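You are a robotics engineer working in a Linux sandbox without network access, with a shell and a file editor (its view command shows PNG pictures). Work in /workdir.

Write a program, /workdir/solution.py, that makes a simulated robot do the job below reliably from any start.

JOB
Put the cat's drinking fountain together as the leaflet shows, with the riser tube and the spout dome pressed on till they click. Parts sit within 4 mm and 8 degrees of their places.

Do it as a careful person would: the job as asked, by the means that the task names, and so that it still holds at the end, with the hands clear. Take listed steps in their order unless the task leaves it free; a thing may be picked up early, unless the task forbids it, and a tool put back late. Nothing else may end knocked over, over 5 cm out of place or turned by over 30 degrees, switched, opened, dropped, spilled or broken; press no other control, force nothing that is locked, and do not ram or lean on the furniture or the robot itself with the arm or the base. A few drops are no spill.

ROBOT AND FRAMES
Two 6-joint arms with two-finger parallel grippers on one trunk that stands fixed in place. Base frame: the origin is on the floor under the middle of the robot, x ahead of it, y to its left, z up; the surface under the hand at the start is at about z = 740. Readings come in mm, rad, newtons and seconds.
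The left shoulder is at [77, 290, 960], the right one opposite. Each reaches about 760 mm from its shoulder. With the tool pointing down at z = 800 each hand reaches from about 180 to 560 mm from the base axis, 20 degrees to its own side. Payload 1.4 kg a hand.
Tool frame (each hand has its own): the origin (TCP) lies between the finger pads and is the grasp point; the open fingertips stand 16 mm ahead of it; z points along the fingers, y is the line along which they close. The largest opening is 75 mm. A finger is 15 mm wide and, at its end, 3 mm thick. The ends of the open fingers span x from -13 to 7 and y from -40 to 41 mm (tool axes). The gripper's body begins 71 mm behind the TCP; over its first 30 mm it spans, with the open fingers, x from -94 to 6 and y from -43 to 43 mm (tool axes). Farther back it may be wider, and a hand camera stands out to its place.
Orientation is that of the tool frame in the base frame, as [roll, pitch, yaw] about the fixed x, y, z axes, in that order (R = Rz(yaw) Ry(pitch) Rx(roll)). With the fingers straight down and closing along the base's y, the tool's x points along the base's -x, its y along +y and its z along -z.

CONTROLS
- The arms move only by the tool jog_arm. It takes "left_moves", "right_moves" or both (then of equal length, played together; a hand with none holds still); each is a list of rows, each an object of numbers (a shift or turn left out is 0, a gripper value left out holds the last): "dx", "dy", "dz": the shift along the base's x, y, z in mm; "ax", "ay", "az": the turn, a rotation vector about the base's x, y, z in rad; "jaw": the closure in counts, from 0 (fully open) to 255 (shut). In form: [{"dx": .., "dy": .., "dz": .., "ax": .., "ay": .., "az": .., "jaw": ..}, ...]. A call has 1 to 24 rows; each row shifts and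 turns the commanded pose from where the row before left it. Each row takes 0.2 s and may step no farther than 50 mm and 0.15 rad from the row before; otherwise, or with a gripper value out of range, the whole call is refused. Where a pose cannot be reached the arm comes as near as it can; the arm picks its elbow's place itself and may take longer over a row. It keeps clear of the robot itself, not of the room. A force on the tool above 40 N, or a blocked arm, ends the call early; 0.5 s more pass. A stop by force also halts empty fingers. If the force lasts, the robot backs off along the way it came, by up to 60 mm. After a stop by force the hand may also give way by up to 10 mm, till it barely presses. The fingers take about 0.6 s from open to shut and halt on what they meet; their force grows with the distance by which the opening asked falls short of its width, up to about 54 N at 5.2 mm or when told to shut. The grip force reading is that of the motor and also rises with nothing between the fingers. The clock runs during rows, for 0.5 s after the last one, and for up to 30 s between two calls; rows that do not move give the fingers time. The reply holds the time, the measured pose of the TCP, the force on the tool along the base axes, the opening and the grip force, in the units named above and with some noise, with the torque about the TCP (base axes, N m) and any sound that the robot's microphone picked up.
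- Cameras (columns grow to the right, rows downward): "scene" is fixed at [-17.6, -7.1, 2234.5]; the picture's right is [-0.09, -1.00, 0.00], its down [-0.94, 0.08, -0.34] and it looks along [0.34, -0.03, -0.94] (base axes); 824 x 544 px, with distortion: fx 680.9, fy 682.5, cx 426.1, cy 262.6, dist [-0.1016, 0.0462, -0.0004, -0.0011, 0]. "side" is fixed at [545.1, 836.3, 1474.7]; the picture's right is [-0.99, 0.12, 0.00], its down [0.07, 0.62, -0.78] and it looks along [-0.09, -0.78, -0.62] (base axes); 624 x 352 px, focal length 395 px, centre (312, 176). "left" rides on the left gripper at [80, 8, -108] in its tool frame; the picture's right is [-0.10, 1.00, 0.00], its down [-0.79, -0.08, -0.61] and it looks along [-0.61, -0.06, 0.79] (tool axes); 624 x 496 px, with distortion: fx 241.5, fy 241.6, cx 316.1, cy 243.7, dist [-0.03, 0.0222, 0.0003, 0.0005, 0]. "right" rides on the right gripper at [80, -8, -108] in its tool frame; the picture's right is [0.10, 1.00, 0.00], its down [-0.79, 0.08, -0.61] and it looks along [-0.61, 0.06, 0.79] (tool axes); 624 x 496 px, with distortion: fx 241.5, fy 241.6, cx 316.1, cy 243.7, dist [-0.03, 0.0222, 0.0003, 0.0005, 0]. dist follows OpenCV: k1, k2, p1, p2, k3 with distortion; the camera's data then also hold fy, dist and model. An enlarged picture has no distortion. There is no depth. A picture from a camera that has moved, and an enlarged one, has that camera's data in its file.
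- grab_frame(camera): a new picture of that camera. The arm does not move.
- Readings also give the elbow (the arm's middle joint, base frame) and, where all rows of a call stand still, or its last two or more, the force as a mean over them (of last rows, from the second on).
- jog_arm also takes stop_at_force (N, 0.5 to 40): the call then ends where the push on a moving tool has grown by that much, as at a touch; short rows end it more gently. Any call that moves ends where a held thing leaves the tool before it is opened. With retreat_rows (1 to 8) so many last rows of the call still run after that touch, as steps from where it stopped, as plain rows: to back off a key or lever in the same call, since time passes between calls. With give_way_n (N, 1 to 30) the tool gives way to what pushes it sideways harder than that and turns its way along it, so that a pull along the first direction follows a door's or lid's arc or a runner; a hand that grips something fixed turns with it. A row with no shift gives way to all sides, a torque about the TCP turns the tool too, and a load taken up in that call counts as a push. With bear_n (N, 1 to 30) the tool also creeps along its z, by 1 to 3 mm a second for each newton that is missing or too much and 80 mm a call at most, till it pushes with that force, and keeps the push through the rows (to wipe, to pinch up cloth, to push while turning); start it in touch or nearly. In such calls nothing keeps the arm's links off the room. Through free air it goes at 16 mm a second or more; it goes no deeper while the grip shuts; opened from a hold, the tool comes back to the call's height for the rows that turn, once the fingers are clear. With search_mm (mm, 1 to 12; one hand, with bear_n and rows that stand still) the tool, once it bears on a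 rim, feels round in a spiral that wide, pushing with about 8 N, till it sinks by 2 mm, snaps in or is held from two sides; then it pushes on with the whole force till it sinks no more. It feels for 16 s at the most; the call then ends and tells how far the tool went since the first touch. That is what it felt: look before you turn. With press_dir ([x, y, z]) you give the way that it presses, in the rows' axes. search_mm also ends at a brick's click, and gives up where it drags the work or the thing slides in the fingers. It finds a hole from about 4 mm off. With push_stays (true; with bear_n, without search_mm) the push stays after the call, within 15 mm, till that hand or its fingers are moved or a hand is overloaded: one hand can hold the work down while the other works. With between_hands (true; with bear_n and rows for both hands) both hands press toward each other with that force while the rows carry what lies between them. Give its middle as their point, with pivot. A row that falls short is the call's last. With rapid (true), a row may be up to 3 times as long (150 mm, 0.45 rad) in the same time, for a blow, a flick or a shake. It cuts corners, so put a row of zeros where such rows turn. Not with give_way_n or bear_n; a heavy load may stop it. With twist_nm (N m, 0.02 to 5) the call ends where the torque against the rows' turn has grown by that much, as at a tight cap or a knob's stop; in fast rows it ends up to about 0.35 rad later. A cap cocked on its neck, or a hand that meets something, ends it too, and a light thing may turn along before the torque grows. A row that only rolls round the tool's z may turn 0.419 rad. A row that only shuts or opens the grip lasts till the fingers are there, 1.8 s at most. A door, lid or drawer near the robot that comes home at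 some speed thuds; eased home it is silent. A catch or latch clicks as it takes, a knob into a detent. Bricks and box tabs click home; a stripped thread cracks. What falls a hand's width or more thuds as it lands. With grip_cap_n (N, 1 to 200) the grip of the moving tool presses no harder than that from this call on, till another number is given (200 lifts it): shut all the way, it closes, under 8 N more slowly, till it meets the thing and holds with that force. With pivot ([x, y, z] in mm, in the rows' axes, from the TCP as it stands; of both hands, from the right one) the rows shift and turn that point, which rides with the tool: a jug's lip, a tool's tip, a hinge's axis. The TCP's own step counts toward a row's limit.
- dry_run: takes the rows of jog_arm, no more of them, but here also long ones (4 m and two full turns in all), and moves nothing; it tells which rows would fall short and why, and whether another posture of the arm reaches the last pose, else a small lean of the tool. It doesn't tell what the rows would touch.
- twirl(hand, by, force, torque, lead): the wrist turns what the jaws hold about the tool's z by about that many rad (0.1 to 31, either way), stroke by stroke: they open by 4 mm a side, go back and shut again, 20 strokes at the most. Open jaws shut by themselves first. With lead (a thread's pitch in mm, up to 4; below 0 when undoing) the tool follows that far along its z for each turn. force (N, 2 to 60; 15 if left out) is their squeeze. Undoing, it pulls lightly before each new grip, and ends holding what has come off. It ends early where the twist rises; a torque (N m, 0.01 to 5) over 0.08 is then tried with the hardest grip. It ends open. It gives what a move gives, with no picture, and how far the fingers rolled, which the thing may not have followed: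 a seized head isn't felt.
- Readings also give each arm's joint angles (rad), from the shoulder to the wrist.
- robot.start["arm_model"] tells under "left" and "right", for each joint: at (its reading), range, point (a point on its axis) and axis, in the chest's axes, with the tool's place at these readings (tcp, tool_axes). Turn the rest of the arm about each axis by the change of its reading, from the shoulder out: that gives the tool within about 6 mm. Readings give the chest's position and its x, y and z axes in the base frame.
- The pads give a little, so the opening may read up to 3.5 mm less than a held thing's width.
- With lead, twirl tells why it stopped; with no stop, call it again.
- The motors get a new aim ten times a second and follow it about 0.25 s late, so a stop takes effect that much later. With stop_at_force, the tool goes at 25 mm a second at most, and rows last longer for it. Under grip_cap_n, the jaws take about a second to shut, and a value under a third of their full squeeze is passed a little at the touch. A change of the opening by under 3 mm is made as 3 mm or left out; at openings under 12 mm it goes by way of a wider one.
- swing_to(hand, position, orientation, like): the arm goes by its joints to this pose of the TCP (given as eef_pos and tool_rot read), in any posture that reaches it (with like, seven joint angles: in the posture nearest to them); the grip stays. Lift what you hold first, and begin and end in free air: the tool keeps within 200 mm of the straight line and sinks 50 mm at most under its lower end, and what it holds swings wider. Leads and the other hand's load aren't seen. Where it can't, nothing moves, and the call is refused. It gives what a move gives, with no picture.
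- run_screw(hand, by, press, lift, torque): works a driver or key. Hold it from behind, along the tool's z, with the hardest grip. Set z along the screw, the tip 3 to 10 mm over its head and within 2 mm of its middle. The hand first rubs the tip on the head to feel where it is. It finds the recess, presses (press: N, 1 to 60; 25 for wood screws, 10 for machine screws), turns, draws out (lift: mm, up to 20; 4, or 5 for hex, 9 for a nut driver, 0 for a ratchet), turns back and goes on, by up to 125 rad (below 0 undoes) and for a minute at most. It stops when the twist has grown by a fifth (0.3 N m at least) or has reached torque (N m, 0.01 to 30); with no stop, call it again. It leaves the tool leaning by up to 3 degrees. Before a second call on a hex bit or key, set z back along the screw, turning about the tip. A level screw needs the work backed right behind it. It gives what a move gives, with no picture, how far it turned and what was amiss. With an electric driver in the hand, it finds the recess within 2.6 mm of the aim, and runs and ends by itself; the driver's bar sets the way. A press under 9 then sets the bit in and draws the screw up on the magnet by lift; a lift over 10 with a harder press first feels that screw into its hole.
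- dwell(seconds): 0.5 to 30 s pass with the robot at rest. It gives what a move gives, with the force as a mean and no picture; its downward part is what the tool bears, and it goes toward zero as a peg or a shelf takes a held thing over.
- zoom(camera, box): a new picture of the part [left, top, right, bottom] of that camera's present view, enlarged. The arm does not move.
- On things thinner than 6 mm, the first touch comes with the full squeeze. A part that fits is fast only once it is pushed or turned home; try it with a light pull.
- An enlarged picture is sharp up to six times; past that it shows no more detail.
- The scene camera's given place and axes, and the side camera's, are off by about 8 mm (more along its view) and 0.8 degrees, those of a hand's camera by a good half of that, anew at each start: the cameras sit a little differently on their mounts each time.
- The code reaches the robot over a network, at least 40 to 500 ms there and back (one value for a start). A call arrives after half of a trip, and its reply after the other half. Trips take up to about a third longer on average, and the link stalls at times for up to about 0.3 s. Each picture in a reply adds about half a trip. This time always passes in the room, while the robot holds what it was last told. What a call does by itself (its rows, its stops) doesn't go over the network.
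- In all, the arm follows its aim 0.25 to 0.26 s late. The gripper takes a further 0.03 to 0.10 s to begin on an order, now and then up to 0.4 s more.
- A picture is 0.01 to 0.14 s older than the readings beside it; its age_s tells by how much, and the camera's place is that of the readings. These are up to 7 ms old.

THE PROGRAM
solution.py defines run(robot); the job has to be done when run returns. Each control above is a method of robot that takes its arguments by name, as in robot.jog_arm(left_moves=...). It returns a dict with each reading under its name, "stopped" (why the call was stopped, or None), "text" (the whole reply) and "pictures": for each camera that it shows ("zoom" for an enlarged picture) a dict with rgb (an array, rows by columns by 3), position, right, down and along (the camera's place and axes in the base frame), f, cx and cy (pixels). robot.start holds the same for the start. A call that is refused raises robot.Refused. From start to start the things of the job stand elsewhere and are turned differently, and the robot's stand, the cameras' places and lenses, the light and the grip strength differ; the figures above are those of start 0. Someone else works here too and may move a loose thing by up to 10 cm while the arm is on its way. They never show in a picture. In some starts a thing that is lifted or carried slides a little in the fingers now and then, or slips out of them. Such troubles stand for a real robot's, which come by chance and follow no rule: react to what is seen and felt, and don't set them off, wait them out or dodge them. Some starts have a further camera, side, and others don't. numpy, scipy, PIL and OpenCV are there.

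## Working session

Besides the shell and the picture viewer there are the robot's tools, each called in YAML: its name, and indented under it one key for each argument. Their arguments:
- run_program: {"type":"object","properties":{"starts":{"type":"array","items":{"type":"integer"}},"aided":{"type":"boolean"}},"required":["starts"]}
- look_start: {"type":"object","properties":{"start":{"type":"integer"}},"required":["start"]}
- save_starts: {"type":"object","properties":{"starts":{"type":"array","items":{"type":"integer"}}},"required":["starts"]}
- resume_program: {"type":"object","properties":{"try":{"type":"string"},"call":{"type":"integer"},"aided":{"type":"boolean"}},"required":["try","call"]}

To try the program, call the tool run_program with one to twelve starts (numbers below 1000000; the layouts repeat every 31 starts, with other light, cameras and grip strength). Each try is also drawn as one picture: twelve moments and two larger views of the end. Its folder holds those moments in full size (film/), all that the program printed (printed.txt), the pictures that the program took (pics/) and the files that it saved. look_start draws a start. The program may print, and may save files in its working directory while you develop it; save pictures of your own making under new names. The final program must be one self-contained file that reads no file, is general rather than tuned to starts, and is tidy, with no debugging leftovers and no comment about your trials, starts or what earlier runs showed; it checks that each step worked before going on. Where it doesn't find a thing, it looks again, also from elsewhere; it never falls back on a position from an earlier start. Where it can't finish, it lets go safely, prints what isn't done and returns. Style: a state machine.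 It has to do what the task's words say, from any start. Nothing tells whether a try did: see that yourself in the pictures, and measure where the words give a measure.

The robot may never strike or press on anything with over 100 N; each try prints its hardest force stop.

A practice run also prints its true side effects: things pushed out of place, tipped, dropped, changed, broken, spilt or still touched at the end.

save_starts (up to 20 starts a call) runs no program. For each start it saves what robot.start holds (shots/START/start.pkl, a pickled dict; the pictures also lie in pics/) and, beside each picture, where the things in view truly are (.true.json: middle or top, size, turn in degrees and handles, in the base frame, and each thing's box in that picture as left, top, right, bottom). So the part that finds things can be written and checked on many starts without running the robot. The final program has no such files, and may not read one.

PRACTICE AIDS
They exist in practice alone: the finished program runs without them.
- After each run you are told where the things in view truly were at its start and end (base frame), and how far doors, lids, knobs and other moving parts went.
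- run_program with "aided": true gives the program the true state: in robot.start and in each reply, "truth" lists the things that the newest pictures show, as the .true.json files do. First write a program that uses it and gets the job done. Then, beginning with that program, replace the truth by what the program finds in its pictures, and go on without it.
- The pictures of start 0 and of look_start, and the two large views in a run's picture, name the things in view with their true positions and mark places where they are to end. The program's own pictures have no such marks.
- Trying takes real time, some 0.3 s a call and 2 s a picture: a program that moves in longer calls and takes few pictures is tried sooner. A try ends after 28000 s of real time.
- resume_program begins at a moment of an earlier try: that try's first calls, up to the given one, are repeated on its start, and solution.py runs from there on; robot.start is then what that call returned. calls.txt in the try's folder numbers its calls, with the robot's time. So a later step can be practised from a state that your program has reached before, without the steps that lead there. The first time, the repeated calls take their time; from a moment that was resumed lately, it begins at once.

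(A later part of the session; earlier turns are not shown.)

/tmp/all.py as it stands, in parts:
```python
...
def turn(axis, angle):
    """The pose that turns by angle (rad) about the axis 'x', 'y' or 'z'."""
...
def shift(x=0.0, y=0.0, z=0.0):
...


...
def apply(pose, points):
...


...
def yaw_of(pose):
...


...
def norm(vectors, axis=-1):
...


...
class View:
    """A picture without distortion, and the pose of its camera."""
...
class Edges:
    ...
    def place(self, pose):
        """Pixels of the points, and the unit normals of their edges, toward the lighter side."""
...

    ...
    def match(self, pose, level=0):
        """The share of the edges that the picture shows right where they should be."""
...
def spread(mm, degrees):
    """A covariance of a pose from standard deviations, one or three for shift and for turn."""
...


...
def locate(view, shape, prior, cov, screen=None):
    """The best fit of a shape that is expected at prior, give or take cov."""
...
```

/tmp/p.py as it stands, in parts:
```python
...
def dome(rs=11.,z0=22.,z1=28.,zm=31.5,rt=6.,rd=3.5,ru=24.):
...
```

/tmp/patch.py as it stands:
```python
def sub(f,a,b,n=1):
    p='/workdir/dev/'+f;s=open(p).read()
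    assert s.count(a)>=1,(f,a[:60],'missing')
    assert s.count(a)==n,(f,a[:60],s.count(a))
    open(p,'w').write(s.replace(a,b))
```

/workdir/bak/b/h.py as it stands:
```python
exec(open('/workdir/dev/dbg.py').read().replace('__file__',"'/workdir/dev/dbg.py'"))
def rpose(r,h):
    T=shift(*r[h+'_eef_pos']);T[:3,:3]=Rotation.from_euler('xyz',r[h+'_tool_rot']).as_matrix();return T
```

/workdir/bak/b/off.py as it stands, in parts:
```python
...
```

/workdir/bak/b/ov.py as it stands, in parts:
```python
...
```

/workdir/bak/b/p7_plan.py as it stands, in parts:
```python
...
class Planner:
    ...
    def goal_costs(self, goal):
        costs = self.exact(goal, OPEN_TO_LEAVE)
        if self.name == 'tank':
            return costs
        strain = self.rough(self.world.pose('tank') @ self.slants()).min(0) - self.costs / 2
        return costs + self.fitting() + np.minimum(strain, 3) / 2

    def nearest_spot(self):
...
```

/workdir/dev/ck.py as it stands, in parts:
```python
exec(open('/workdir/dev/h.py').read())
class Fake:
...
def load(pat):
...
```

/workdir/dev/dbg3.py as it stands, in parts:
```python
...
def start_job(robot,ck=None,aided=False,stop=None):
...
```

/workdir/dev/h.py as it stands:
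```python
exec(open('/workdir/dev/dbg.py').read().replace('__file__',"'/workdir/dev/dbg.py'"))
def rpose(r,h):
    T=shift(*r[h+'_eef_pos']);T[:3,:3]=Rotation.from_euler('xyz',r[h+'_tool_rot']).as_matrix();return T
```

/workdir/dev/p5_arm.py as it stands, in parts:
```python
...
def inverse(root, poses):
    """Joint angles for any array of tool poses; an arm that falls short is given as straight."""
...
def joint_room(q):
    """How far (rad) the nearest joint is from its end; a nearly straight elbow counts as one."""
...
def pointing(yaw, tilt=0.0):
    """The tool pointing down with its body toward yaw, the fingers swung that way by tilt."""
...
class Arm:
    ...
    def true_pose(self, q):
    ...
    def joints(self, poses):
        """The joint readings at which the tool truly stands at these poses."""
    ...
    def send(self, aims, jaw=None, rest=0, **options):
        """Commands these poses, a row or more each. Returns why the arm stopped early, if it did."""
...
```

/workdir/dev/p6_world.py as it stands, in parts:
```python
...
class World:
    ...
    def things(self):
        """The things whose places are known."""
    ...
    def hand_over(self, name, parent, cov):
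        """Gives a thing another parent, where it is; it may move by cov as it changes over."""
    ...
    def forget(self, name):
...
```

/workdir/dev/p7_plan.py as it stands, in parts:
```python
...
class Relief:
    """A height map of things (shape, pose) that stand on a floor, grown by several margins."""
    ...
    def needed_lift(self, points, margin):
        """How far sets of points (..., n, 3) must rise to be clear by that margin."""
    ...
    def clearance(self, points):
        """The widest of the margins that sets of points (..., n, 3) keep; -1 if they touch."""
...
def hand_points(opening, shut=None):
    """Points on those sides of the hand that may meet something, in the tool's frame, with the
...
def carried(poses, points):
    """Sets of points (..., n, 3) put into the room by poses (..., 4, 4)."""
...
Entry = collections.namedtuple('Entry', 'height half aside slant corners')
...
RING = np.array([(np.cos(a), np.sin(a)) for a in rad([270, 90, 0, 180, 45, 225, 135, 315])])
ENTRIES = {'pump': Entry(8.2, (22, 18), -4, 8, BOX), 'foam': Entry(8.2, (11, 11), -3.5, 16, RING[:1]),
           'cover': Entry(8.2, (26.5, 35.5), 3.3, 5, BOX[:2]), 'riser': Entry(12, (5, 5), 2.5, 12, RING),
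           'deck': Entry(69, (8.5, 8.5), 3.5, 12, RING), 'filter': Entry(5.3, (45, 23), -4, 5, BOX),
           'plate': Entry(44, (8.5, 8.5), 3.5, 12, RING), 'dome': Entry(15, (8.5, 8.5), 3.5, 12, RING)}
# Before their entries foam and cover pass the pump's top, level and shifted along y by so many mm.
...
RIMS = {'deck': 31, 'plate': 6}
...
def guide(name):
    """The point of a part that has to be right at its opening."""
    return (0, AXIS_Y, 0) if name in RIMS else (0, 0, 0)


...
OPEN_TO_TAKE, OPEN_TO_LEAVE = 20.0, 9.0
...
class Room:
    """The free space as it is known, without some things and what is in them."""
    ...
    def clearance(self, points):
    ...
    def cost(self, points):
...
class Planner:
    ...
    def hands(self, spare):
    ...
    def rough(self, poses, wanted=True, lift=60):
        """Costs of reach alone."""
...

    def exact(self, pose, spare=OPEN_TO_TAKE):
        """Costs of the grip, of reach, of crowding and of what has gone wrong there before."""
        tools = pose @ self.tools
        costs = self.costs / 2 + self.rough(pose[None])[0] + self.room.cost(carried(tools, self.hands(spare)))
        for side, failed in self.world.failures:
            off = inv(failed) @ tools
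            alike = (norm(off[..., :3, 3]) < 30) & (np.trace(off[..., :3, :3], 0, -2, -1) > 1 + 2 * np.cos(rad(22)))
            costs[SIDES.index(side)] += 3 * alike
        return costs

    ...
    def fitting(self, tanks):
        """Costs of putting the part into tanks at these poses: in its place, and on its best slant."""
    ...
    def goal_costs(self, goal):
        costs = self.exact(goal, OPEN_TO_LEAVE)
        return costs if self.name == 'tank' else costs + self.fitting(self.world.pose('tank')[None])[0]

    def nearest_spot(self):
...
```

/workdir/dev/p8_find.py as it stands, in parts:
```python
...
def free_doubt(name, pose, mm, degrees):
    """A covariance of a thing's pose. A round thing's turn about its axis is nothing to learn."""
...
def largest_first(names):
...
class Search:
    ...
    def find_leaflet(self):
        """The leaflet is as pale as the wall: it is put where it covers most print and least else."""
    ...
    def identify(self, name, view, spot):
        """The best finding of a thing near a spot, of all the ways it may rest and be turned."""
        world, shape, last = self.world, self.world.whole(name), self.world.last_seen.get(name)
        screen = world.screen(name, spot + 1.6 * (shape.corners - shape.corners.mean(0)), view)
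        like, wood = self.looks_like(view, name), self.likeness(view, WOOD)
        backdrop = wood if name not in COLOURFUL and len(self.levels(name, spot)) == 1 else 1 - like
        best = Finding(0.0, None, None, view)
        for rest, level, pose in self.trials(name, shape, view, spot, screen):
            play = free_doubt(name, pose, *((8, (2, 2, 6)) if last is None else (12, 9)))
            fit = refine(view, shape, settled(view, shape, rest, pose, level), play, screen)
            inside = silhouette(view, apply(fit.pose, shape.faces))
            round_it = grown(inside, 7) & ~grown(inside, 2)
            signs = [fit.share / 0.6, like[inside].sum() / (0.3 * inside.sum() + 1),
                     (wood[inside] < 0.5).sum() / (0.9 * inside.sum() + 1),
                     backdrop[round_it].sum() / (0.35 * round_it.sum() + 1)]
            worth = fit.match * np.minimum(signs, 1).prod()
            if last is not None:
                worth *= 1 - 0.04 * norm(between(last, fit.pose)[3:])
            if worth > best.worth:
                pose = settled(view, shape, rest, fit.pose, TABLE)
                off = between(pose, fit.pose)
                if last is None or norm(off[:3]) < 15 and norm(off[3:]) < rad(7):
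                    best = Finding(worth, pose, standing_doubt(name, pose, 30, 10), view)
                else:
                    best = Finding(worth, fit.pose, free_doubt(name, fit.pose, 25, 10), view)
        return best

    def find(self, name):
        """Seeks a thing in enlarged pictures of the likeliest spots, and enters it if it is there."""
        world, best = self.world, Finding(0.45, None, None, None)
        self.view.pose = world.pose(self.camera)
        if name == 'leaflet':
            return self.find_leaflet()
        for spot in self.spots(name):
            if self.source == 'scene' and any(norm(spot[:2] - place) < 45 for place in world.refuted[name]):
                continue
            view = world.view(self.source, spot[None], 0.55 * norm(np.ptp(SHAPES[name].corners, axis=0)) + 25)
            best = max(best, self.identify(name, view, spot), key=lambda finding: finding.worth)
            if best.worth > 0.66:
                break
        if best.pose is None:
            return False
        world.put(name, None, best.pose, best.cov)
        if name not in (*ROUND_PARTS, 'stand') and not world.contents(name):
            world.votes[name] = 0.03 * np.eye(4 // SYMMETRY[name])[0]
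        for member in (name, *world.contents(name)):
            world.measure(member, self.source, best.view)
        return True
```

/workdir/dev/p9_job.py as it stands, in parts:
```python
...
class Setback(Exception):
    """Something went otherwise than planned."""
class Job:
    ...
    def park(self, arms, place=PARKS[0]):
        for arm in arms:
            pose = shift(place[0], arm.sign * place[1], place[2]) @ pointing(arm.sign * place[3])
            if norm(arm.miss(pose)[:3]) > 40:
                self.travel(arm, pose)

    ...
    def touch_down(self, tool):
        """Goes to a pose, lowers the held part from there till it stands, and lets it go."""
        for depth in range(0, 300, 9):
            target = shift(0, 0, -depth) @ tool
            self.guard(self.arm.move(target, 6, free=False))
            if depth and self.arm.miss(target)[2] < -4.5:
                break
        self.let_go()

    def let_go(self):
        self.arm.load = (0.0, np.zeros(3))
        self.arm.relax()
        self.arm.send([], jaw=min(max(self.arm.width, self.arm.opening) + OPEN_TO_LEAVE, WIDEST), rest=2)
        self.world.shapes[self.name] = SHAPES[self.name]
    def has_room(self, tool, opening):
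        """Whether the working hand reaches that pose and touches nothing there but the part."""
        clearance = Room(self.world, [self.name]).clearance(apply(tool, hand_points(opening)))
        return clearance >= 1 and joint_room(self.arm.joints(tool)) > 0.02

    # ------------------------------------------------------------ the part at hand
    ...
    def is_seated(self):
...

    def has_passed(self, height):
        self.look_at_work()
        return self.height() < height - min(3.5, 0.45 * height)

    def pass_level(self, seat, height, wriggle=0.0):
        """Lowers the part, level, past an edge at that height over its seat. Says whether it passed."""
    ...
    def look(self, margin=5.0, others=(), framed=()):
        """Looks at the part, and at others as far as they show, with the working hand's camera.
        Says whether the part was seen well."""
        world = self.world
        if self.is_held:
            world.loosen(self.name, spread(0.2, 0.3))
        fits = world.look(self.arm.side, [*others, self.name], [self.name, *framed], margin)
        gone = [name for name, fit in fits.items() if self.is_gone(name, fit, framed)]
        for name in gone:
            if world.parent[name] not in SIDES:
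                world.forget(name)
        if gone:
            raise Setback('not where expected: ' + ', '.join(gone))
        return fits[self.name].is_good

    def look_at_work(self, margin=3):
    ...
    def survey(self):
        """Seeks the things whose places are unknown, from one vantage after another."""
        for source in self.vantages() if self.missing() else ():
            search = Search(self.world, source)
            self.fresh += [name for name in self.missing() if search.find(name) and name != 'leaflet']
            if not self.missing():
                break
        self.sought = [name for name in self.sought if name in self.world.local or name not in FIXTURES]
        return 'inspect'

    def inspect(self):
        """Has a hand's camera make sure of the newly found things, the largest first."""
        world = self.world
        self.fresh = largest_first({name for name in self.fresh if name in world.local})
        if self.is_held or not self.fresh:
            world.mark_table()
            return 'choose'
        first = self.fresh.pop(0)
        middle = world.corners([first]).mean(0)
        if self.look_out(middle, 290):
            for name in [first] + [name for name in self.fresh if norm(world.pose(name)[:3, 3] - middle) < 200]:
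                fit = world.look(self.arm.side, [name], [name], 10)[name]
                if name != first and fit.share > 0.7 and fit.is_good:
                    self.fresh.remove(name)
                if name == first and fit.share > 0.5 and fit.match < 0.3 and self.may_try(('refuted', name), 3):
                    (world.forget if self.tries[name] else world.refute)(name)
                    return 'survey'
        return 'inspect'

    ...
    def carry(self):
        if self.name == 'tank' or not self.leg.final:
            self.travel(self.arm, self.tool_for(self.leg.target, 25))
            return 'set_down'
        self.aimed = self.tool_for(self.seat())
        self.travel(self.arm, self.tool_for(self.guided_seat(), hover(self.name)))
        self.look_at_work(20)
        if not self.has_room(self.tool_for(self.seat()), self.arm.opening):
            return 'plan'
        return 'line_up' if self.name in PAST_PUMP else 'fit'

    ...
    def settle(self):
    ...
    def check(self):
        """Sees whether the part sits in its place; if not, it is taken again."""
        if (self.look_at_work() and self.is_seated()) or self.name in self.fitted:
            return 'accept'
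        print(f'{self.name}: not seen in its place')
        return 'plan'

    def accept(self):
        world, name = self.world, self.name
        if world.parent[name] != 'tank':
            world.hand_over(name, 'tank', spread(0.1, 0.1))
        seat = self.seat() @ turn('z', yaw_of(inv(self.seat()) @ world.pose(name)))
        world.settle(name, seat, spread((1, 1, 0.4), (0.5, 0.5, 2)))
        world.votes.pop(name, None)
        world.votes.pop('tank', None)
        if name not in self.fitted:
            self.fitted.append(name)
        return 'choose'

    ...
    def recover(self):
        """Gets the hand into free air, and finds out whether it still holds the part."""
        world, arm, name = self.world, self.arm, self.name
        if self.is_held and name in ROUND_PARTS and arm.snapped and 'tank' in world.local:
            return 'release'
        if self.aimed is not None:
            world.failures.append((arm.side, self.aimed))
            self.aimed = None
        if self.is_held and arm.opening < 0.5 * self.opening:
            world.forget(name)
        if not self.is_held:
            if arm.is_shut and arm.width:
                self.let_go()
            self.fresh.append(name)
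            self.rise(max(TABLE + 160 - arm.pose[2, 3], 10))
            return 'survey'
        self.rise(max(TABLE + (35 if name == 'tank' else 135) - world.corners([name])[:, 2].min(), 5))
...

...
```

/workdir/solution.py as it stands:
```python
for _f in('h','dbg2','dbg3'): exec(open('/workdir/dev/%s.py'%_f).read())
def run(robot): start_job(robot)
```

```bash
cd /workdir; for d in runs/02[0-9]_* runs/01[0-9]_*; do if [ -f $d/log.txt ]; then n=$(grep -c 'held thing left' $d/log.txt); c=$(grep -c '^== .* carry' $d/log.txt); echo -n "$(basename $d):$c "; if [ $n -gt 0 ]; then echo; awk '/^== /{s=$5" "$6} /^  #[0-9]+ (left|right) .*held thing left/{print "     " s, substr($0,1,140)}' $d/log.txt; fi; fi; done
```

```text
020_start18:2 020_start49:0 
     approach foam   #444 left {} F [0.8, 0.0, 0.4] op 14.9 1.5 | stopped in row 2 (left hand): the held thing left the tool; the commanded pose is now the mea
021_start18:2 
     carry cover   #37 left {} F [1.4, -1.3, 0.0] op 0.0 40.1 | stopped in row 13 (left hand): the held thing left the tool; the commanded pose is now the me
022_start18:1 022_start6:2 023_start12:9 023_start18:1 023_start6:5 024_start1:0 024_start10:0 024_start11:0 024_start13:0 024_start14:0 024_start19:0 024_start2:0 024_start3:0 024_start4:0 024_start5:0 024_start7:0 024_start8:0 025_start0:15 
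     set_down foam   #416 left {} F [-1.3, 0.3, -0.7] op 33.1 6.5 | stops so far: 1 stopped in row 1 (left hand): the held thing left the tool; the commanded p
025_start13:15 025_start15:17 025_start18:10 
     carry riser   #162 right {} F [-0.7, 0.2, 0.0] op 0.0 38.4 | stopped in row 6 (right hand): the held thing left the tool; the commanded pose is now the 
     carry dome   #310 right {} F [0.5, -1.0, -0.3] op 2.2 0.0 | heard: thud stopped in row 24 (right hand): the held thing left the tool; the commanded pos
025_start19:4 025_start4:4 025_start6:9 025_start9:10 026_start15:0 027_start0:11 027_start1:11 027_start13:0 027_start18:11 027_start19:17 
     carry pump   #87 left {} F [-0.2, -0.8, -0.4] op 0.0 39.2 | heard: thud stopped in row 7 (left hand): the held thing left the tool; the commanded pose 
027_start2:11 027_start3:13 027_start4:2 
     recover pump   #78 left {} F [-0.7, -0.2, -0.5] op 0.0 45.2 | stopped in row 1 (left hand): the held thing left the tool; the commanded pose is now the m
     carry pump   #98 left {} F [0.8, -0.4, 0.0] op 33.3 0.0 | heard: thud stopped in row 21 (left hand): the held thing left the tool; the commanded pose i
027_start5:3 027_start7:11 027_start8:16 027_start9:6 012_start18:0 015_start18:1 016_start18:4 017_start18:0 018_start18:1 018_start9:2 019_start18:20 
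     take foam   #54 left {} F [0.0, -1.3, -0.3] op 34.4 4.5 | stopped in row 5 (left hand): the held thing left the tool; the commanded pose is now the me
     fit foam   #172 right {} F [-0.9, 0.2, 0.8] op 36.0 4.2 | stopped in row 8 (right hand): the held thing left the tool; the commanded pose is now the 
019_start9:3 
```

```bash
cd /workdir; mkdir -p bak/c; cp dev/p*.py bak/c/; cat /tmp/t1.py; cat /tmp/t2.py; grep -n "deck" runs/027_start9/log.txt | sed -n '/release/,$p' | cut -c1-170 | head -30; grep -n "deck" runs/027_start2/log.txt | sed -n '/release/,$p' | cut -c1-170 | head -12
```

```text
exec(open('/workdir/dev/off.py').read())
for n in map(int,sys.argv[1:]):
    w=world_of(n);t0=time.time()
    P=best_tank_pose(w,list(PLACES))
    d=lambda T:'(%.0f,%.0f|%.0f)'%(T[0,3],T[1,3],deg(yaw_of(T)))
    print(n,'tank',d(w.pose('tank')),'->',None if P is None else d(P),'%.1fs'%(time.time()-t0))
    for name in (['tank'] if P is not None else [])+list(PLACES):
        out=[];t0=time.time()
        for k in range(4):
            goal=P if name=='tank' else w.pose('tank')@PLACES[name]
            leg=Planner(w,name).route(goal)
            if leg is None: out.append('NONE');break
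            a=w.arms[leg.side];T0=w.pose(name)@leg.take;T1=leg.target@leg.grip
            out.append('%s w%d tilt%.0f room %.2f %.2f'%(leg.side[0],leg.width,deg(np.arccos(-T0[2,2])),joint_room(a.joints(T0)),joint_room(a.joints(T1)))+('' if leg.final else ' via '+d(leg.target)))
            w.put(name,None,leg.target,spread(1,1))
            if leg.final: break
        if name!='tank': w.put(name,'tank',PLACES[name],spread(1,1))
        print('   %-7s'%name,' ; '.join(out),'%.1fs'%(time.time()-t0))
exec(open('/workdir/dev/off.py').read())
w=world_of(4)
for name in PLACES:
    p=Planner(w,name);relief=tank_relief(list(PLACES)[:list(PLACES).index(name)])
    print(name,'seat',relief.clearance(carried(PLACES[name]@p.tools,p.hands(OPEN_TO_LEAVE)))[0][:36],'view',np.isfinite(p.view_cost()).mean())
    for c in ENTRIES[name].corners[:2]: print('    ',c,relief.clearance(carried(PLACES[name]@slanted(name,c,1,1,-4)@p.tools,p.hands(0)))[0][:36])
print(w.pose('dome'),np.isfinite(Planner(w,'dome').taking()[1]).sum(),{k:w.pose(k)[:3,3] for k in w.things()})
387:== #230 t=369 real=848 release deck true c=[381.0, 51.0, 806.0] yaw=31.0 tilt=0 z=[794.0, 818.0] | est [374.4  44.7 794.2] yaw 29.6 lean 0.1
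389:== #233 t=373 real=853 check deck 
392:  #234 see left deck m=0.45 sh=0.68 d=[-0.7  2.0  1.2 -1.0 -3.0  0.0] sd=[1.2 1.2 1.2 1.5 1.5 1.5] 0.6s
393:== #234 t=373 real=857 plan deck 
394:== #234 t=373 real=857 approach deck 
400:  #236 see left deck m=0.32 sh=0.55 d=[ 0.0 -0.1 -0.7 -0.5  0.3 -0.1] sd=[0.3 0.3 0.4 0.4 0.3 0.2] 0.6s
402:== #237 t=383 real=869 take deck true c=[380.0, 51.0, 806.0] yaw=31.0 tilt=0 z=[794.0, 818.0] | est [373.1  47.3 795.4] yaw 29.7 lean 3.0
403:  #238 see left deck m=0.25 sh=0.41 d=[-0.8  0.0 -0.7  0.0  0.4  0.0] sd=[0.9 0.8 0.9 0.4 0.3 0.2] 0.1s
404:!! setback not where expected: deck
405:== #238 t=383 real=872 recover deck 
407:== #239 t=385 real=873 survey deck 
413:  #242 IDENT left deck spot [460.   4. 752.] worth 0.29 [372.  43. 809.] yaw 28 lean 10 1.7s
414:  #245 IDENT scene deck spot [432.  12. 752.] worth 0.44 [361.  74. 871.] yaw 30 lean 9 2.6s
415:  #249 IDENT scene deck spot [428.  56. 752.] worth 0.36 [386.  54. 775.] yaw -61 lean 17 1.8s
423:  #258 IDENT right deck spot [480.  72. 752.] worth 0.12 [516. 108. 740.] yaw -178 lean 0 2.2s
424:  #259 IDENT right deck spot [328. 148. 752.] worth 0.04 [354. 126. 740.] yaw 33 lean 0 2.4s
431:  #263 IDENT left deck spot [468.  48. 752.] worth 0.04 [446.  51. 740.] yaw -61 lean 0 2.7s
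432:  #264 IDENT left deck spot [308.   8. 752.] worth 0.10 [328.  55. 821.] yaw 29 lean 2 2.0s
435:  #267 IDENT left deck spot [452.  52. 752.] worth 0.10 [409.  38. 738.] yaw -134 lean 9 1.8s
440:  #273 IDENT right deck spot [444. 108. 752.] worth 0.10 [425.  55. 786.] yaw 123 lean 7 2.0s
444:  #277 IDENT left deck spot [436.   0. 752.] worth 0.14 [408.  13. 774.] yaw -61 lean 4 2.2s
446:== #282 t=483 real=1019 inspect deck 
447:== #282 t=483 real=1019 choose deck 
458:== #282 t=483 real=1019 survey deck 
464:  #286 IDENT left deck spot [460.   4. 752.] worth 0.30 [367.  46. 813.] yaw 32 lean 11 2.3s
465:  #289 IDENT scene deck spot [432.  12. 752.] worth 0.44 [361.  73. 870.] yaw 30 lean 9 1.9s
466:  #293 IDENT scene deck spot [428.  56. 752.] worth 0.35 [386.  51. 770.] yaw -61 lean 19 2.8s
474:  #302 IDENT right deck spot [480.  72. 752.] worth 0.12 [512. 102. 740.] yaw -180 lean 0 3.3s
475:  #303 IDENT right deck spot [328. 148. 752.] worth 0.09 [298. 121. 742.] yaw 124 lean 8 2.2s
482:  #307 IDENT left deck spot [468.  52. 752.] worth 0.11 [496.  17. 739.] yaw 2 lean 12 2.6s
410:== #260 t=422 real=847 release deck true c=[474.0, 125.0, 806.0] yaw=165.0 tilt=0 z=[794.0, 819.0] | est [473.1 127.2 794.5] yaw 165.0 lean 0.3
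412:== #263 t=426 real=851 check deck 
415:  #264 see left deck m=0.52 sh=0.51 d=[-3.0 -2.1  5.4 -0.9  2.8  0.4] sd=[1.2 1.2 1.2 1.5 1.5 1.5] 0.8s
416:== #264 t=426 real=855 plan deck 
417:== #264 t=426 real=855 approach deck 
422:  #266 see left deck m=0.38 sh=0.57 d=[-0.0 -0.4 -0.8 -0.2 -0.8  0.1] sd=[0.3 0.3 0.4 0.2 0.3 0.2] 0.6s
424:== #267 t=435 real=865 take deck true c=[474.0, 125.0, 806.0] yaw=165.0 tilt=0 z=[794.0, 818.0] | est [469.8 124.9 799.5] yaw 165.4 lean 2.3
425:  #268 see left deck m=0.33 sh=0.61 d=[-1.4 -0.9 -0.2 -0.1 -0.4  0.0] sd=[0.9 0.9 0.9 0.2 0.3 0.2] 0.4s
429:  #272 see left deck m=0.27 sh=0.51 d=[-1.0 -0.3 -1.7  0.1  0.0  0.0] sd=[0.9 1.0 1.0 0.2 0.3 0.2] 0.3s
430:!! setback not where expected: deck
431:== #272 t=439 real=872 recover deck 
433:== #273 t=441 real=873 survey deck 
```

```bash
cd /workdir; python dev/ov.py 027_start9 234 238 027_start2 264 272
```

```text
(no output)
```

View /tmp/m.png

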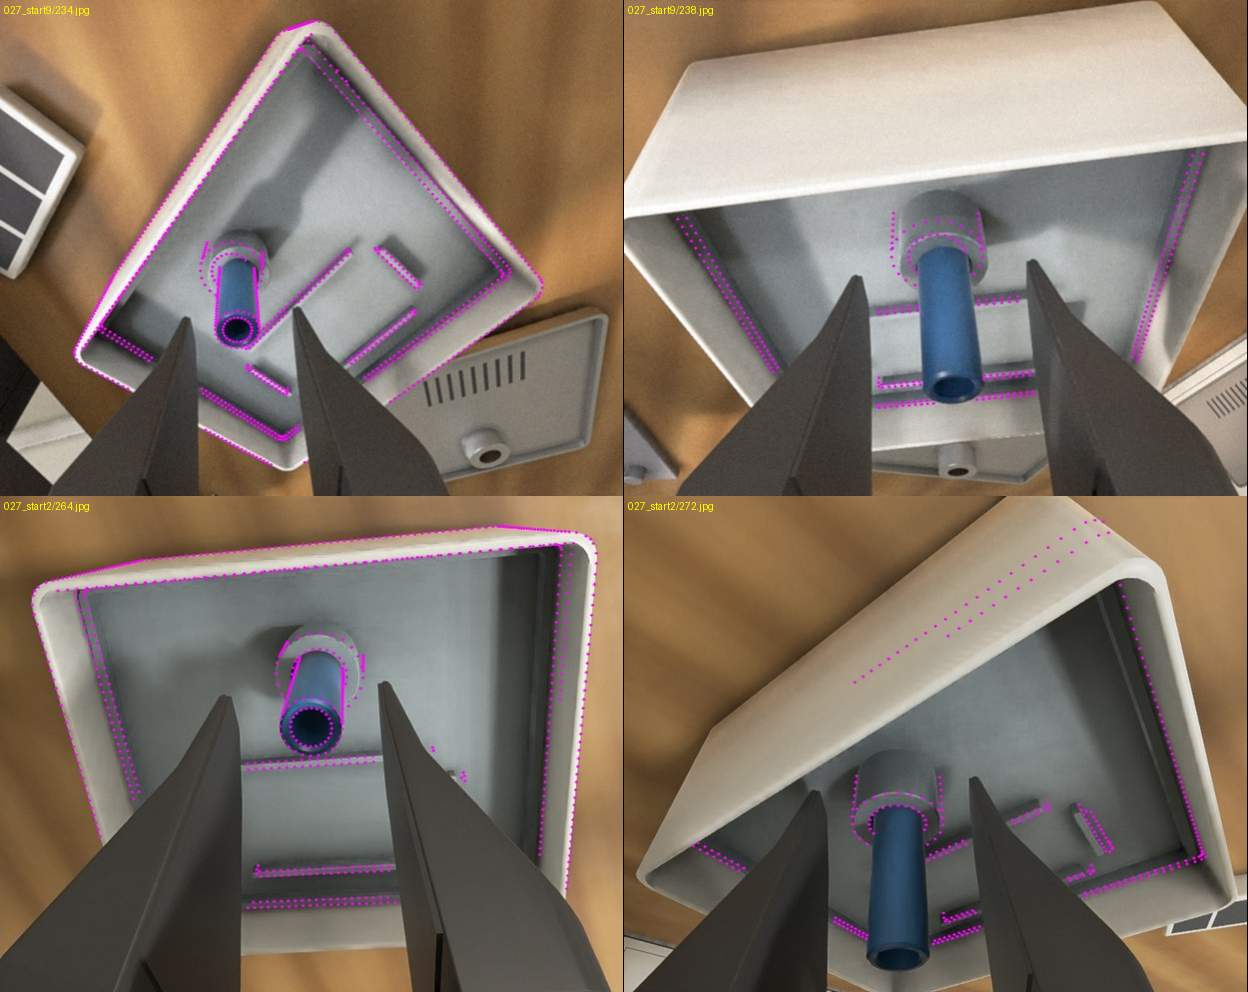

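```bash
cd /workdir; ls runs/027_start9/pics | sed -n '1,3p;100,103p'; cat > /tmp/t4.py <<'E'
exec(open('/workdir/dev/h.py').read())
import re,collections
res=collections.defaultdict(list);order=list(PLACES)
for run in sorted(glob.glob('/workdir/runs/02[57]_*')):
    L=open(run+'/log.txt').read().split('\n');pics=sorted(glob.glob(run+'/pics/*zoom*.png'))
    ovs=sorted({int(os.path.basename(f)[:3]) for f in glob.glob(run+'/ov/*.pkl')})
    for l in L:
        m=re.match(r'== #(\d+) .* check (\w+)',l)
        if not m: continue
        n,name=int(m[1])+1,m[2];f=run+'/ov/%03d_tank.pkl'%n;p=glob.glob(run+'/pics/%03d_*.png'%n)
        if not os.path.exists(f) or not p: continue
        _,src,cam,prior,cov,sd,scr,T,focal,centre=pickle.load(open(f,'rb'))
        v=View(dict(rgb=np.array(Image.open(p[0]).convert('RGB')),f=focal,cx=centre[0]+.5,cy=centre[1]+.5),cam)
        k=order.index(name)
        for j,tag in((k,'in'),(k+1,'out')):
            if j>7: continue
            arm=scr[(apply(inv(T),scr)[...,2].max(1)>125)|(np.abs(apply(inv(T),scr)[...,:2]).max((1,2))>90)]
            s=np.concatenate([arm,apply(T,SHAPES['tank'].faces)]+[apply(T@PLACES[o],SHAPES[o].faces) for o in order[:j]])
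            fit=locate(v,SHAPES[order[j]],T@PLACES[order[j]],spread((.7,.7,.4),(.4,.4,.7)),s)
            res[order[j],tag].append('%.2f/%.1f'%(fit.match,fit.share))
for k in order:
    for tag in('in','out'): print(k,tag,' '.join(sorted(res[k,tag])))
E
OMP_NUM_THREADS=1 python /tmp/t4.py
```

```text
000_left.json
000_left.png
000_right.json
077_zoom.png
079_zoom.json
079_zoom.png
081_zoom.json
pump in 0.00/0.9 0.01/0.9 0.03/0.9 0.04/0.9 0.10/0.9 0.11/0.9 0.17/0.9
pump out 
foam in 0.00/0.8 0.00/0.8 0.08/0.8 0.21/0.8
foam out 0.00/0.8 0.02/0.7 0.03/0.7 0.04/0.7 0.08/0.7 0.10/0.7 0.13/0.7
cover in 0.04/0.8 0.05/0.8 0.07/1.0 0.15/1.0
cover out 0.00/1.0 0.00/1.0 0.02/1.0 0.06/1.0
riser in 0.01/0.9 0.02/0.9 0.03/0.9
riser out 0.01/0.9 0.01/0.9 0.04/0.9 0.06/0.9
deck in 0.03/0.5 0.05/0.8 0.06/0.4
deck out 0.03/0.5 0.03/0.7 0.06/0.6
filter in 0.03/1.0 0.04/1.0 0.07/1.0
filter out 0.03/0.3 0.04/0.4 0.05/0.7
plate in 0.09/0.7
plate out 0.02/0.9 0.04/0.7 0.09/0.9
dome in 0.01/0.6 0.02/0.6 0.02/0.6
dome out 0.05/0.8
```

```bash
cd /workdir; cat runs/027_start9/pics/079_zoom.json | head -c 600; echo; python - <<'E'
s=open('/tmp/t4.py').read()
s=s.replace("p=glob.glob(run+'/pics/%03d_*.png'%n)\n        if not os.path.exists(f) or not p: continue","\n        if not os.path.exists(f): continue")
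s=s.replace("        v=View(","        p=[q for q,j in J if abs(j['f']-focal)<.06 and abs(j['cx']-.5-centre[0])<.06 and abs(j['cy']-.5-centre[1])<.06]\n        if not p: continue\n        p.sort(key=lambda q:abs(int(os.path.basename(q)[:3])-n))\n        v=View(")
s=s.replace("    ovs=","    J=[(q,json.load(open(q[:-3]+'json'))) for q in pics]\n    ovs=")
open('/tmp/t4.py','w').write(s)
E
OMP_NUM_THREADS=1 python /tmp/t4.py
```

```text
{"position": [447.3, 228.1, 935.7], "right": [0.8439, -0.5365, -0.0002], "down": [-0.3418, -0.538, 0.7705], "along": [-0.4135, -0.6502, -0.6374], "f": 409.3, "cx": 104.6, "cy": 415.9, "age_s": 0.046}
pump in 0.23/0.9 0.49/0.9 0.51/0.9 0.52/0.9 0.54/0.9 0.57/0.9 0.57/0.9 0.58/0.8 0.58/0.9 0.59/0.9 0.63/0.9 0.64/0.9 0.64/0.9 0.66/0.9 0.70/0.5 0.71/0.9 0.77/0.9 0.78/0.9
pump out 
foam in 0.29/0.7 0.33/0.8 0.72/0.8 0.73/0.8 0.78/0.8 0.78/0.8 0.81/0.8 0.81/0.8 0.82/0.8 0.83/0.8 0.83/0.8 0.90/0.8
foam out 0.13/0.7 0.15/0.7 0.15/0.7 0.18/0.7 0.18/0.7 0.20/0.7 0.21/0.7 0.22/0.7 0.23/0.7 0.23/0.7 0.24/0.7 0.25/0.7 0.28/0.6 0.31/0.6 0.35/0.8 0.38/0.8 0.39/0.8 0.40/0.8
cover in 0.70/1.0 0.71/1.0 0.72/1.0 0.72/1.0 0.73/0.8 0.74/1.0 0.77/1.0 0.78/0.8 0.79/0.8 0.79/0.8 0.80/1.0
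cover out 0.03/1.0 0.04/1.0 0.07/1.0 0.09/1.0 0.09/1.0 0.09/1.0 0.09/1.0 0.09/1.0 0.10/1.0 0.10/1.0 0.12/1.0 0.12/1.0
riser in 0.08/0.9 0.38/0.9 0.54/0.9 0.54/0.9 0.54/0.9 0.56/0.9 0.59/0.9 0.65/0.9 0.66/0.9 0.68/0.9 0.70/0.9
riser out 0.05/0.9 0.06/0.9 0.06/0.9 0.06/0.9 0.06/0.9 0.07/0.9 0.07/0.9 0.07/0.9 0.08/0.9 0.09/0.9 0.10/0.9
deck in 0.42/0.5 0.43/0.6 0.44/0.5 0.46/0.5 0.47/0.7 0.48/0.5 0.49/0.5 0.49/0.6 0.49/0.8 0.50/0.6 0.51/0.5 0.58/0.8
deck out 0.03/0.7 0.03/0.7 0.03/0.8 0.04/0.7 0.04/0.7 0.05/0.5 0.07/0.8 0.13/0.6 0.18/0.7 0.19/0.7 0.44/0.5
filter in 0.84/1.0 0.89/1.0 0.90/1.0 0.90/1.0 0.91/1.0 0.92/1.0 0.93/1.0 0.94/1.0
filter out 0.07/0.4 0.07/0.7 0.09/0.3 0.09/0.5 0.10/0.7 0.11/0.5 0.12/0.4 0.12/0.4 0.14/0.7 0.16/0.6 0.21/0.5 0.21/0.7
plate in 0.61/0.9 0.62/1.0 0.63/0.7 0.68/0.8 0.75/0.9 0.77/0.6 0.80/0.6 0.81/0.6
plate out 0.13/0.8 0.19/0.7 0.20/0.7 0.20/0.8 0.21/0.8 0.21/0.9 0.22/0.9 0.22/0.9
dome in 0.10/0.5 0.19/0.8 0.57/0.4 0.61/0.6 0.71/0.7 0.72/0.6 0.73/0.5
dome out 0.02/0.8 0.02/0.8 0.02/0.8 0.03/0.8 0.06/0.9 0.10/0.9 0.10/1.0 0.11/1.0
```

```bash
cd /workdir; cat > /tmp/e1.py <<'E'
exec(open('/tmp/patch.py').read())
# plate: the hole begins 6 mm above its lowest edge
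sub('p7_plan.py',"'plate': Entry(44,","'plate': Entry(38,")
sub('p7_plan.py',"    return (0, AXIS_Y, 0) if name in RIMS else (0, 0, 0)","    return {'deck': (0, AXIS_Y, 0), 'plate': (0, AXIS_Y, 6)}.get(name, (0, 0, 0))")
sub('p7_plan.py',"'foam': Entry(8.2, (11, 11), -3.5, 16, RING[:1])","'foam': Entry(8.2, (11, 11), -3, 9, RING[:2])")
# the final leg is judged in the tank's own frame
sub('p7_plan.py','''    def exact(self, pose, spare=OPEN_TO_TAKE):
        """Costs of the grip, of reach, of crowding and of what has gone wrong there before."""
        tools = pose @ self.tools
        costs = self.costs / 2 + self.rough(pose[None])[0] + self.room.cost(carried(tools, self.hands(spare)))
''','''    def exact(self, pose, spare=OPEN_TO_TAKE, room=None):
        """Costs of the grip, of reach, of crowding and of what has gone wrong there before."""
        tools = pose @ self.tools
        costs = self.costs / 2 + self.rough(pose[None])[0] + (room or self.room).cost(carried(tools, self.hands(spare)))
''')
sub('p7_plan.py','''        costs = self.exact(goal, OPEN_TO_LEAVE)
        return costs if self.name == 'tank' else costs + self.fitting(self.world.pose('tank')[None])[0]
''','''        if self.name == 'tank':
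            return self.exact(goal, OPEN_TO_LEAVE)
        outside = self.exact(goal, OPEN_TO_LEAVE, Room(self.world, (self.name, 'tank')))
        return outside + self.fitting(self.world.pose('tank')[None])[0]
''')
sub('p9_job.py','''            pose = shift(place[0], arm.sign * place[1], place[2]) @ pointing(arm.sign * place[3])
''','''            read = shift(place[0], arm.sign * place[1], place[2]) @ pointing(arm.sign * place[3])
            pose = arm.true_pose(inverse(arm.root, read))
''')
sub('p9_job.py','''        clearance = Room(self.world, [self.name]).clearance(apply(tool, hand_points(opening)))
        return clearance >= 1 and joint_room(self.arm.joints(tool)) > 0.02
''','''        clearance = Room(self.world, [self.name]).clearance(apply(tool, hand_points(opening)))
        return clearance >= 0 and joint_room(self.arm.joints(tool)) > 0.02
''')
sub('p9_job.py','''self.arm.opening):
            return 'plan'
        return 'line_up\'''','''self.arm.opening):
            raise Setback('no room for the hand')
        return 'line_up\'''')
sub('p9_job.py','''        self.let_go()
        world.hand_over(name, 'tank', free_doubt(name, world.local[name], 1.2, 1.5))
        self.aimed = None
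        if name in ROUND_PARTS:
            self.fitted.append(name)
''','''        is_home = name in ROUND_PARTS or self.is_seated()
        self.let_go()
        world.hand_over(name, 'tank', free_doubt(name, world.local[name], 1.2, 1.5))
        self.aimed = None
        if is_home:
            self.rest_in_seat()
        if is_home and name in (*ROUND_PARTS, *RIMS):
            self.fitted.append(name)
''')
sub('p9_job.py','''        if (self.look_at_work() and self.is_seated()) or self.name in self.fitted:
            return 'accept'
''','''        self.look_at_work()
        if self.name in self.fitted or self.is_seated():
            return 'accept'
''')
sub('p9_job.py','''        seat = self.seat() @ turn('z', yaw_of(inv(self.seat()) @ world.pose(name)))
        world.settle(name, seat, spread((1, 1, 0.4), (0.5, 0.5, 2)))
''','''        self.rest_in_seat()
''')
sub('p9_job.py','''    def has_passed(self, height):
''','''    def rest_in_seat(self):
        seat = self.seat() @ turn('z', yaw_of(inv(self.seat()) @ self.world.pose(self.name)))
        self.world.settle(self.name, seat, spread((1, 1, 0.4), (0.5, 0.5, 2)))

    def has_passed(self, height):
''')
sub('p9_job.py','''        if self.is_held and arm.opening < 0.5 * self.opening:
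            world.forget(name)
''','''        if self.is_held:
            arm.send([], rest=4)
            if arm.opening < 0.5 * self.opening:
                world.forget(name)
''')
sub('p9_job.py','''if search.find(name) and name != 'leaflet']''','''if search.find(name)]''')
sub('p9_job.py','''largest_first({name for name in self.fresh if name in world.local})''','''largest_first(set(self.fresh) & set(world.things()) - {'leaflet', *self.fitted})''')
sub('p8_find.py','''                if last is None or norm(off[:3]) < 15 and norm(off[3:]) < rad(7):
''','''                if last is None or norm(off[:3]) < 15 and norm(off[3:]) < rad(7) and not self.is_raised(name, pose):
''')
sub('p8_find.py','''    def find(self, name):
''','''    def is_raised(self, name, pose):
        """Whether a thing would lie on or in another one there."""
        others = [(SHAPES[other], self.world.pose(other)) for other in self.world.things()]
        return Relief(others).needed_lift(apply(pose, SHAPES[name].corners) * (1, 1, 0) + (0, 0, TABLE), 0) > 2

    def is_in_place(self, name):
        """Whether a lost tray has slid down the riser into its place, where it shows only faintly."""
        world = self.world
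        if name not in world.last_seen or 'tank' not in world.local or list(PLACES)[len(world.fitted)] != name:
            return False
        world.put(name, 'tank', PLACES[name], spread(0.6, 0.4))
        world.fitted.append(name)
        fit = world.look(self.source, ['tank', name], [name])[name]
        if fit.share < 0.3 or not fit.is_good:
            del world.local[world.fitted.pop()]
        return name in world.fitted

    def find(self, name):
''')
sub('p8_find.py','''            return self.find_leaflet()
''','''            return self.find_leaflet()
        if name in RIMS and self.source in SIDES and self.is_in_place(name):
            return True
''')
E
python /tmp/e1.py; cat dev/off.py; OMP_NUM_THREADS=1 python /tmp/t1.py 3 5 19
```

```text
"""Offline world from a saved start with the true places."""
exec(open('/workdir/dev/h.py').read())
LEAF={0:(862,21,-78),2:(850,263,-90),4:(862,240,-84),5:(847,193,-101),6:(801,197,-87),7:(835,239,-97),8:(802,-40,-86),10:(749,203,-86),12:(773,144,-99),14:(783,-63,-97),15:(877,6,-100),16:(795,20,-86),17:(839,60,-92),18:(714,-8,-81)}
import time
class Fake:
    class Refused(Exception): pass
    def __init__(s,n): s.start=pickle.load(open(f'/workdir/shots/{n}/start.pkl','rb'))
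def truth(n):
    T={}
    for f in glob.glob(f'/workdir/shots/{n}/pics/*.true.json'):
        for t in json.load(open(f))['things']: T[SHORT[t['name']]]=t
    return T
def world_of(n):
    w=World(Fake(n));T=truth(n)
    for k,t in T.items():
        if k in SHAPES: w.put(k,None,tpose(t),spread(1,1))
    if 'leaflet' not in T and 'leaflet' in SHAPES:
        x,y,a=LEAF.get(n,(860,50,-90));w.put('leaflet',None,flat(x,y,740,rad(a)),spread(1,1))
    w.table=w.corners(w.things())[:,:2]
    return w
3 tank (473,61|55) -> (375,-25|135) 7.4s
   tank    l w3 tilt12 room 0.39 0.39 0.1s
   pump    l w36 tilt12 room 0.44 0.70 via (350,400|120) ; l w44 tilt0 room 0.72 0.42 1.3s
   foam    r w44 tilt0 room 0.41 0.70 via (375,-300|-75) ; r w44 tilt12 room 0.83 0.54 0.9s
   cover   l w58 tilt12 room 0.29 0.41 0.2s
   riser   r w16 tilt12 room 0.56 0.42 0.4s
   deck    l w28 tilt0 room 0.30 0.39 0.3s
   filter  l w46 tilt12 room 0.67 0.42 0.3s
   plate   r w32 tilt0 room 0.26 0.47 0.3s
   dome    r w50 tilt12 room 0.33 0.55 0.4s
5 tank (592,33|85) -> (525,-25|60) 5.7s
   tank    l w3 tilt36 room 0.37 0.39 0.1s
   pump    l w36 tilt0 room 0.48 0.72 via (400,275|75) ; l w44 tilt24 room 0.74 0.32 1.8s
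   foam    l w44 tilt36 room 0.51 0.39 0.6s
   cover   l w58 tilt36 room 0.62 0.46 0.8s
   riser   r w16 tilt24 room 0.35 0.32 0.4s
   deck    l w28 tilt24 room 0.24 0.33 0.3s
   filter  l w46 tilt12 room 0.51 0.59 via (425,125|30) ; r w46 tilt36 room 0.42 0.37 0.9s
   plate   NONE 1.4s
   dome    r w50 tilt36 room 0.82 0.45 0.4s
19 tank (459,16|4) -> (425,0|90) 6.0s
   tank    l w3 tilt36 room 0.70 0.39 0.1s
   pump    l w44 tilt0 room 0.13 0.29 0.3s
   foam    l w44 tilt12 room 0.71 0.35 0.3s
   cover   r w58 tilt0 room 0.07 0.29 0.8s
   riser   r w16 tilt12 room 0.34 0.40 0.4s
   deck    l w28 tilt12 room 0.35 0.44 0.3s
   filter  l w46 tilt24 room 0.64 0.36 0.3s
   plate   r w32 tilt12 room 0.19 0.41 0.3s
   dome    r w50 tilt12 room 0.44 0.38 0.4s
```

```bash
cd /workdir; cat > dev/build.sh <<'E'
#!/bin/bash
# concatenates the parts into solution.py
cd /workdir
python - <<'P'
import glob
head='''"""Puts the cat's drinking fountain together: pump, foam, cover, riser, deck, filter, plate, dome.

The parts are found by colour and outline, and followed with the hands' cameras in a Kalman filter
that also learns the arms' errors. A planner picks hands, grips and stops on the table, and the
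state machine Job carries each part to the tank, fits it, checks it, and recovers from setbacks.
"""
'''
body='\n\n\n'.join(open(f).read().strip('\n') for f in sorted(glob.glob('dev/p[0-9]_*.py')))
open('solution.py','w').write(head+body+'\n\n\ndef run(robot):\n    Job(robot).run()\n')
P
python -m pyflakes solution.py 2>/dev/null; python -c "import ast;ast.parse(open('solution.py').read())"; wc -l solution.py; awk 'length>120' solution.py | wc -l
E
chmod +x dev/build.sh
cat > dev/stub.sh <<'E'
#!/bin/bash
# dev stub: arguments go to start_job
printf "for _f in('h','dbg2','dbg3'): exec(open('/workdir/dev/%%s.py'%%_f).read())\ndef run(robot): start_job(robot,$1)\n" > /workdir/solution.py; cat /workdir/solution.py
E
chmod +x dev/stub.sh; dev/build.sh; dev/stub.sh ""
```

```text
2210 solution.py
0
for _f in('h','dbg2','dbg3'): exec(open('/workdir/dev/%s.py'%_f).read())
def run(robot): start_job(robot,)
```

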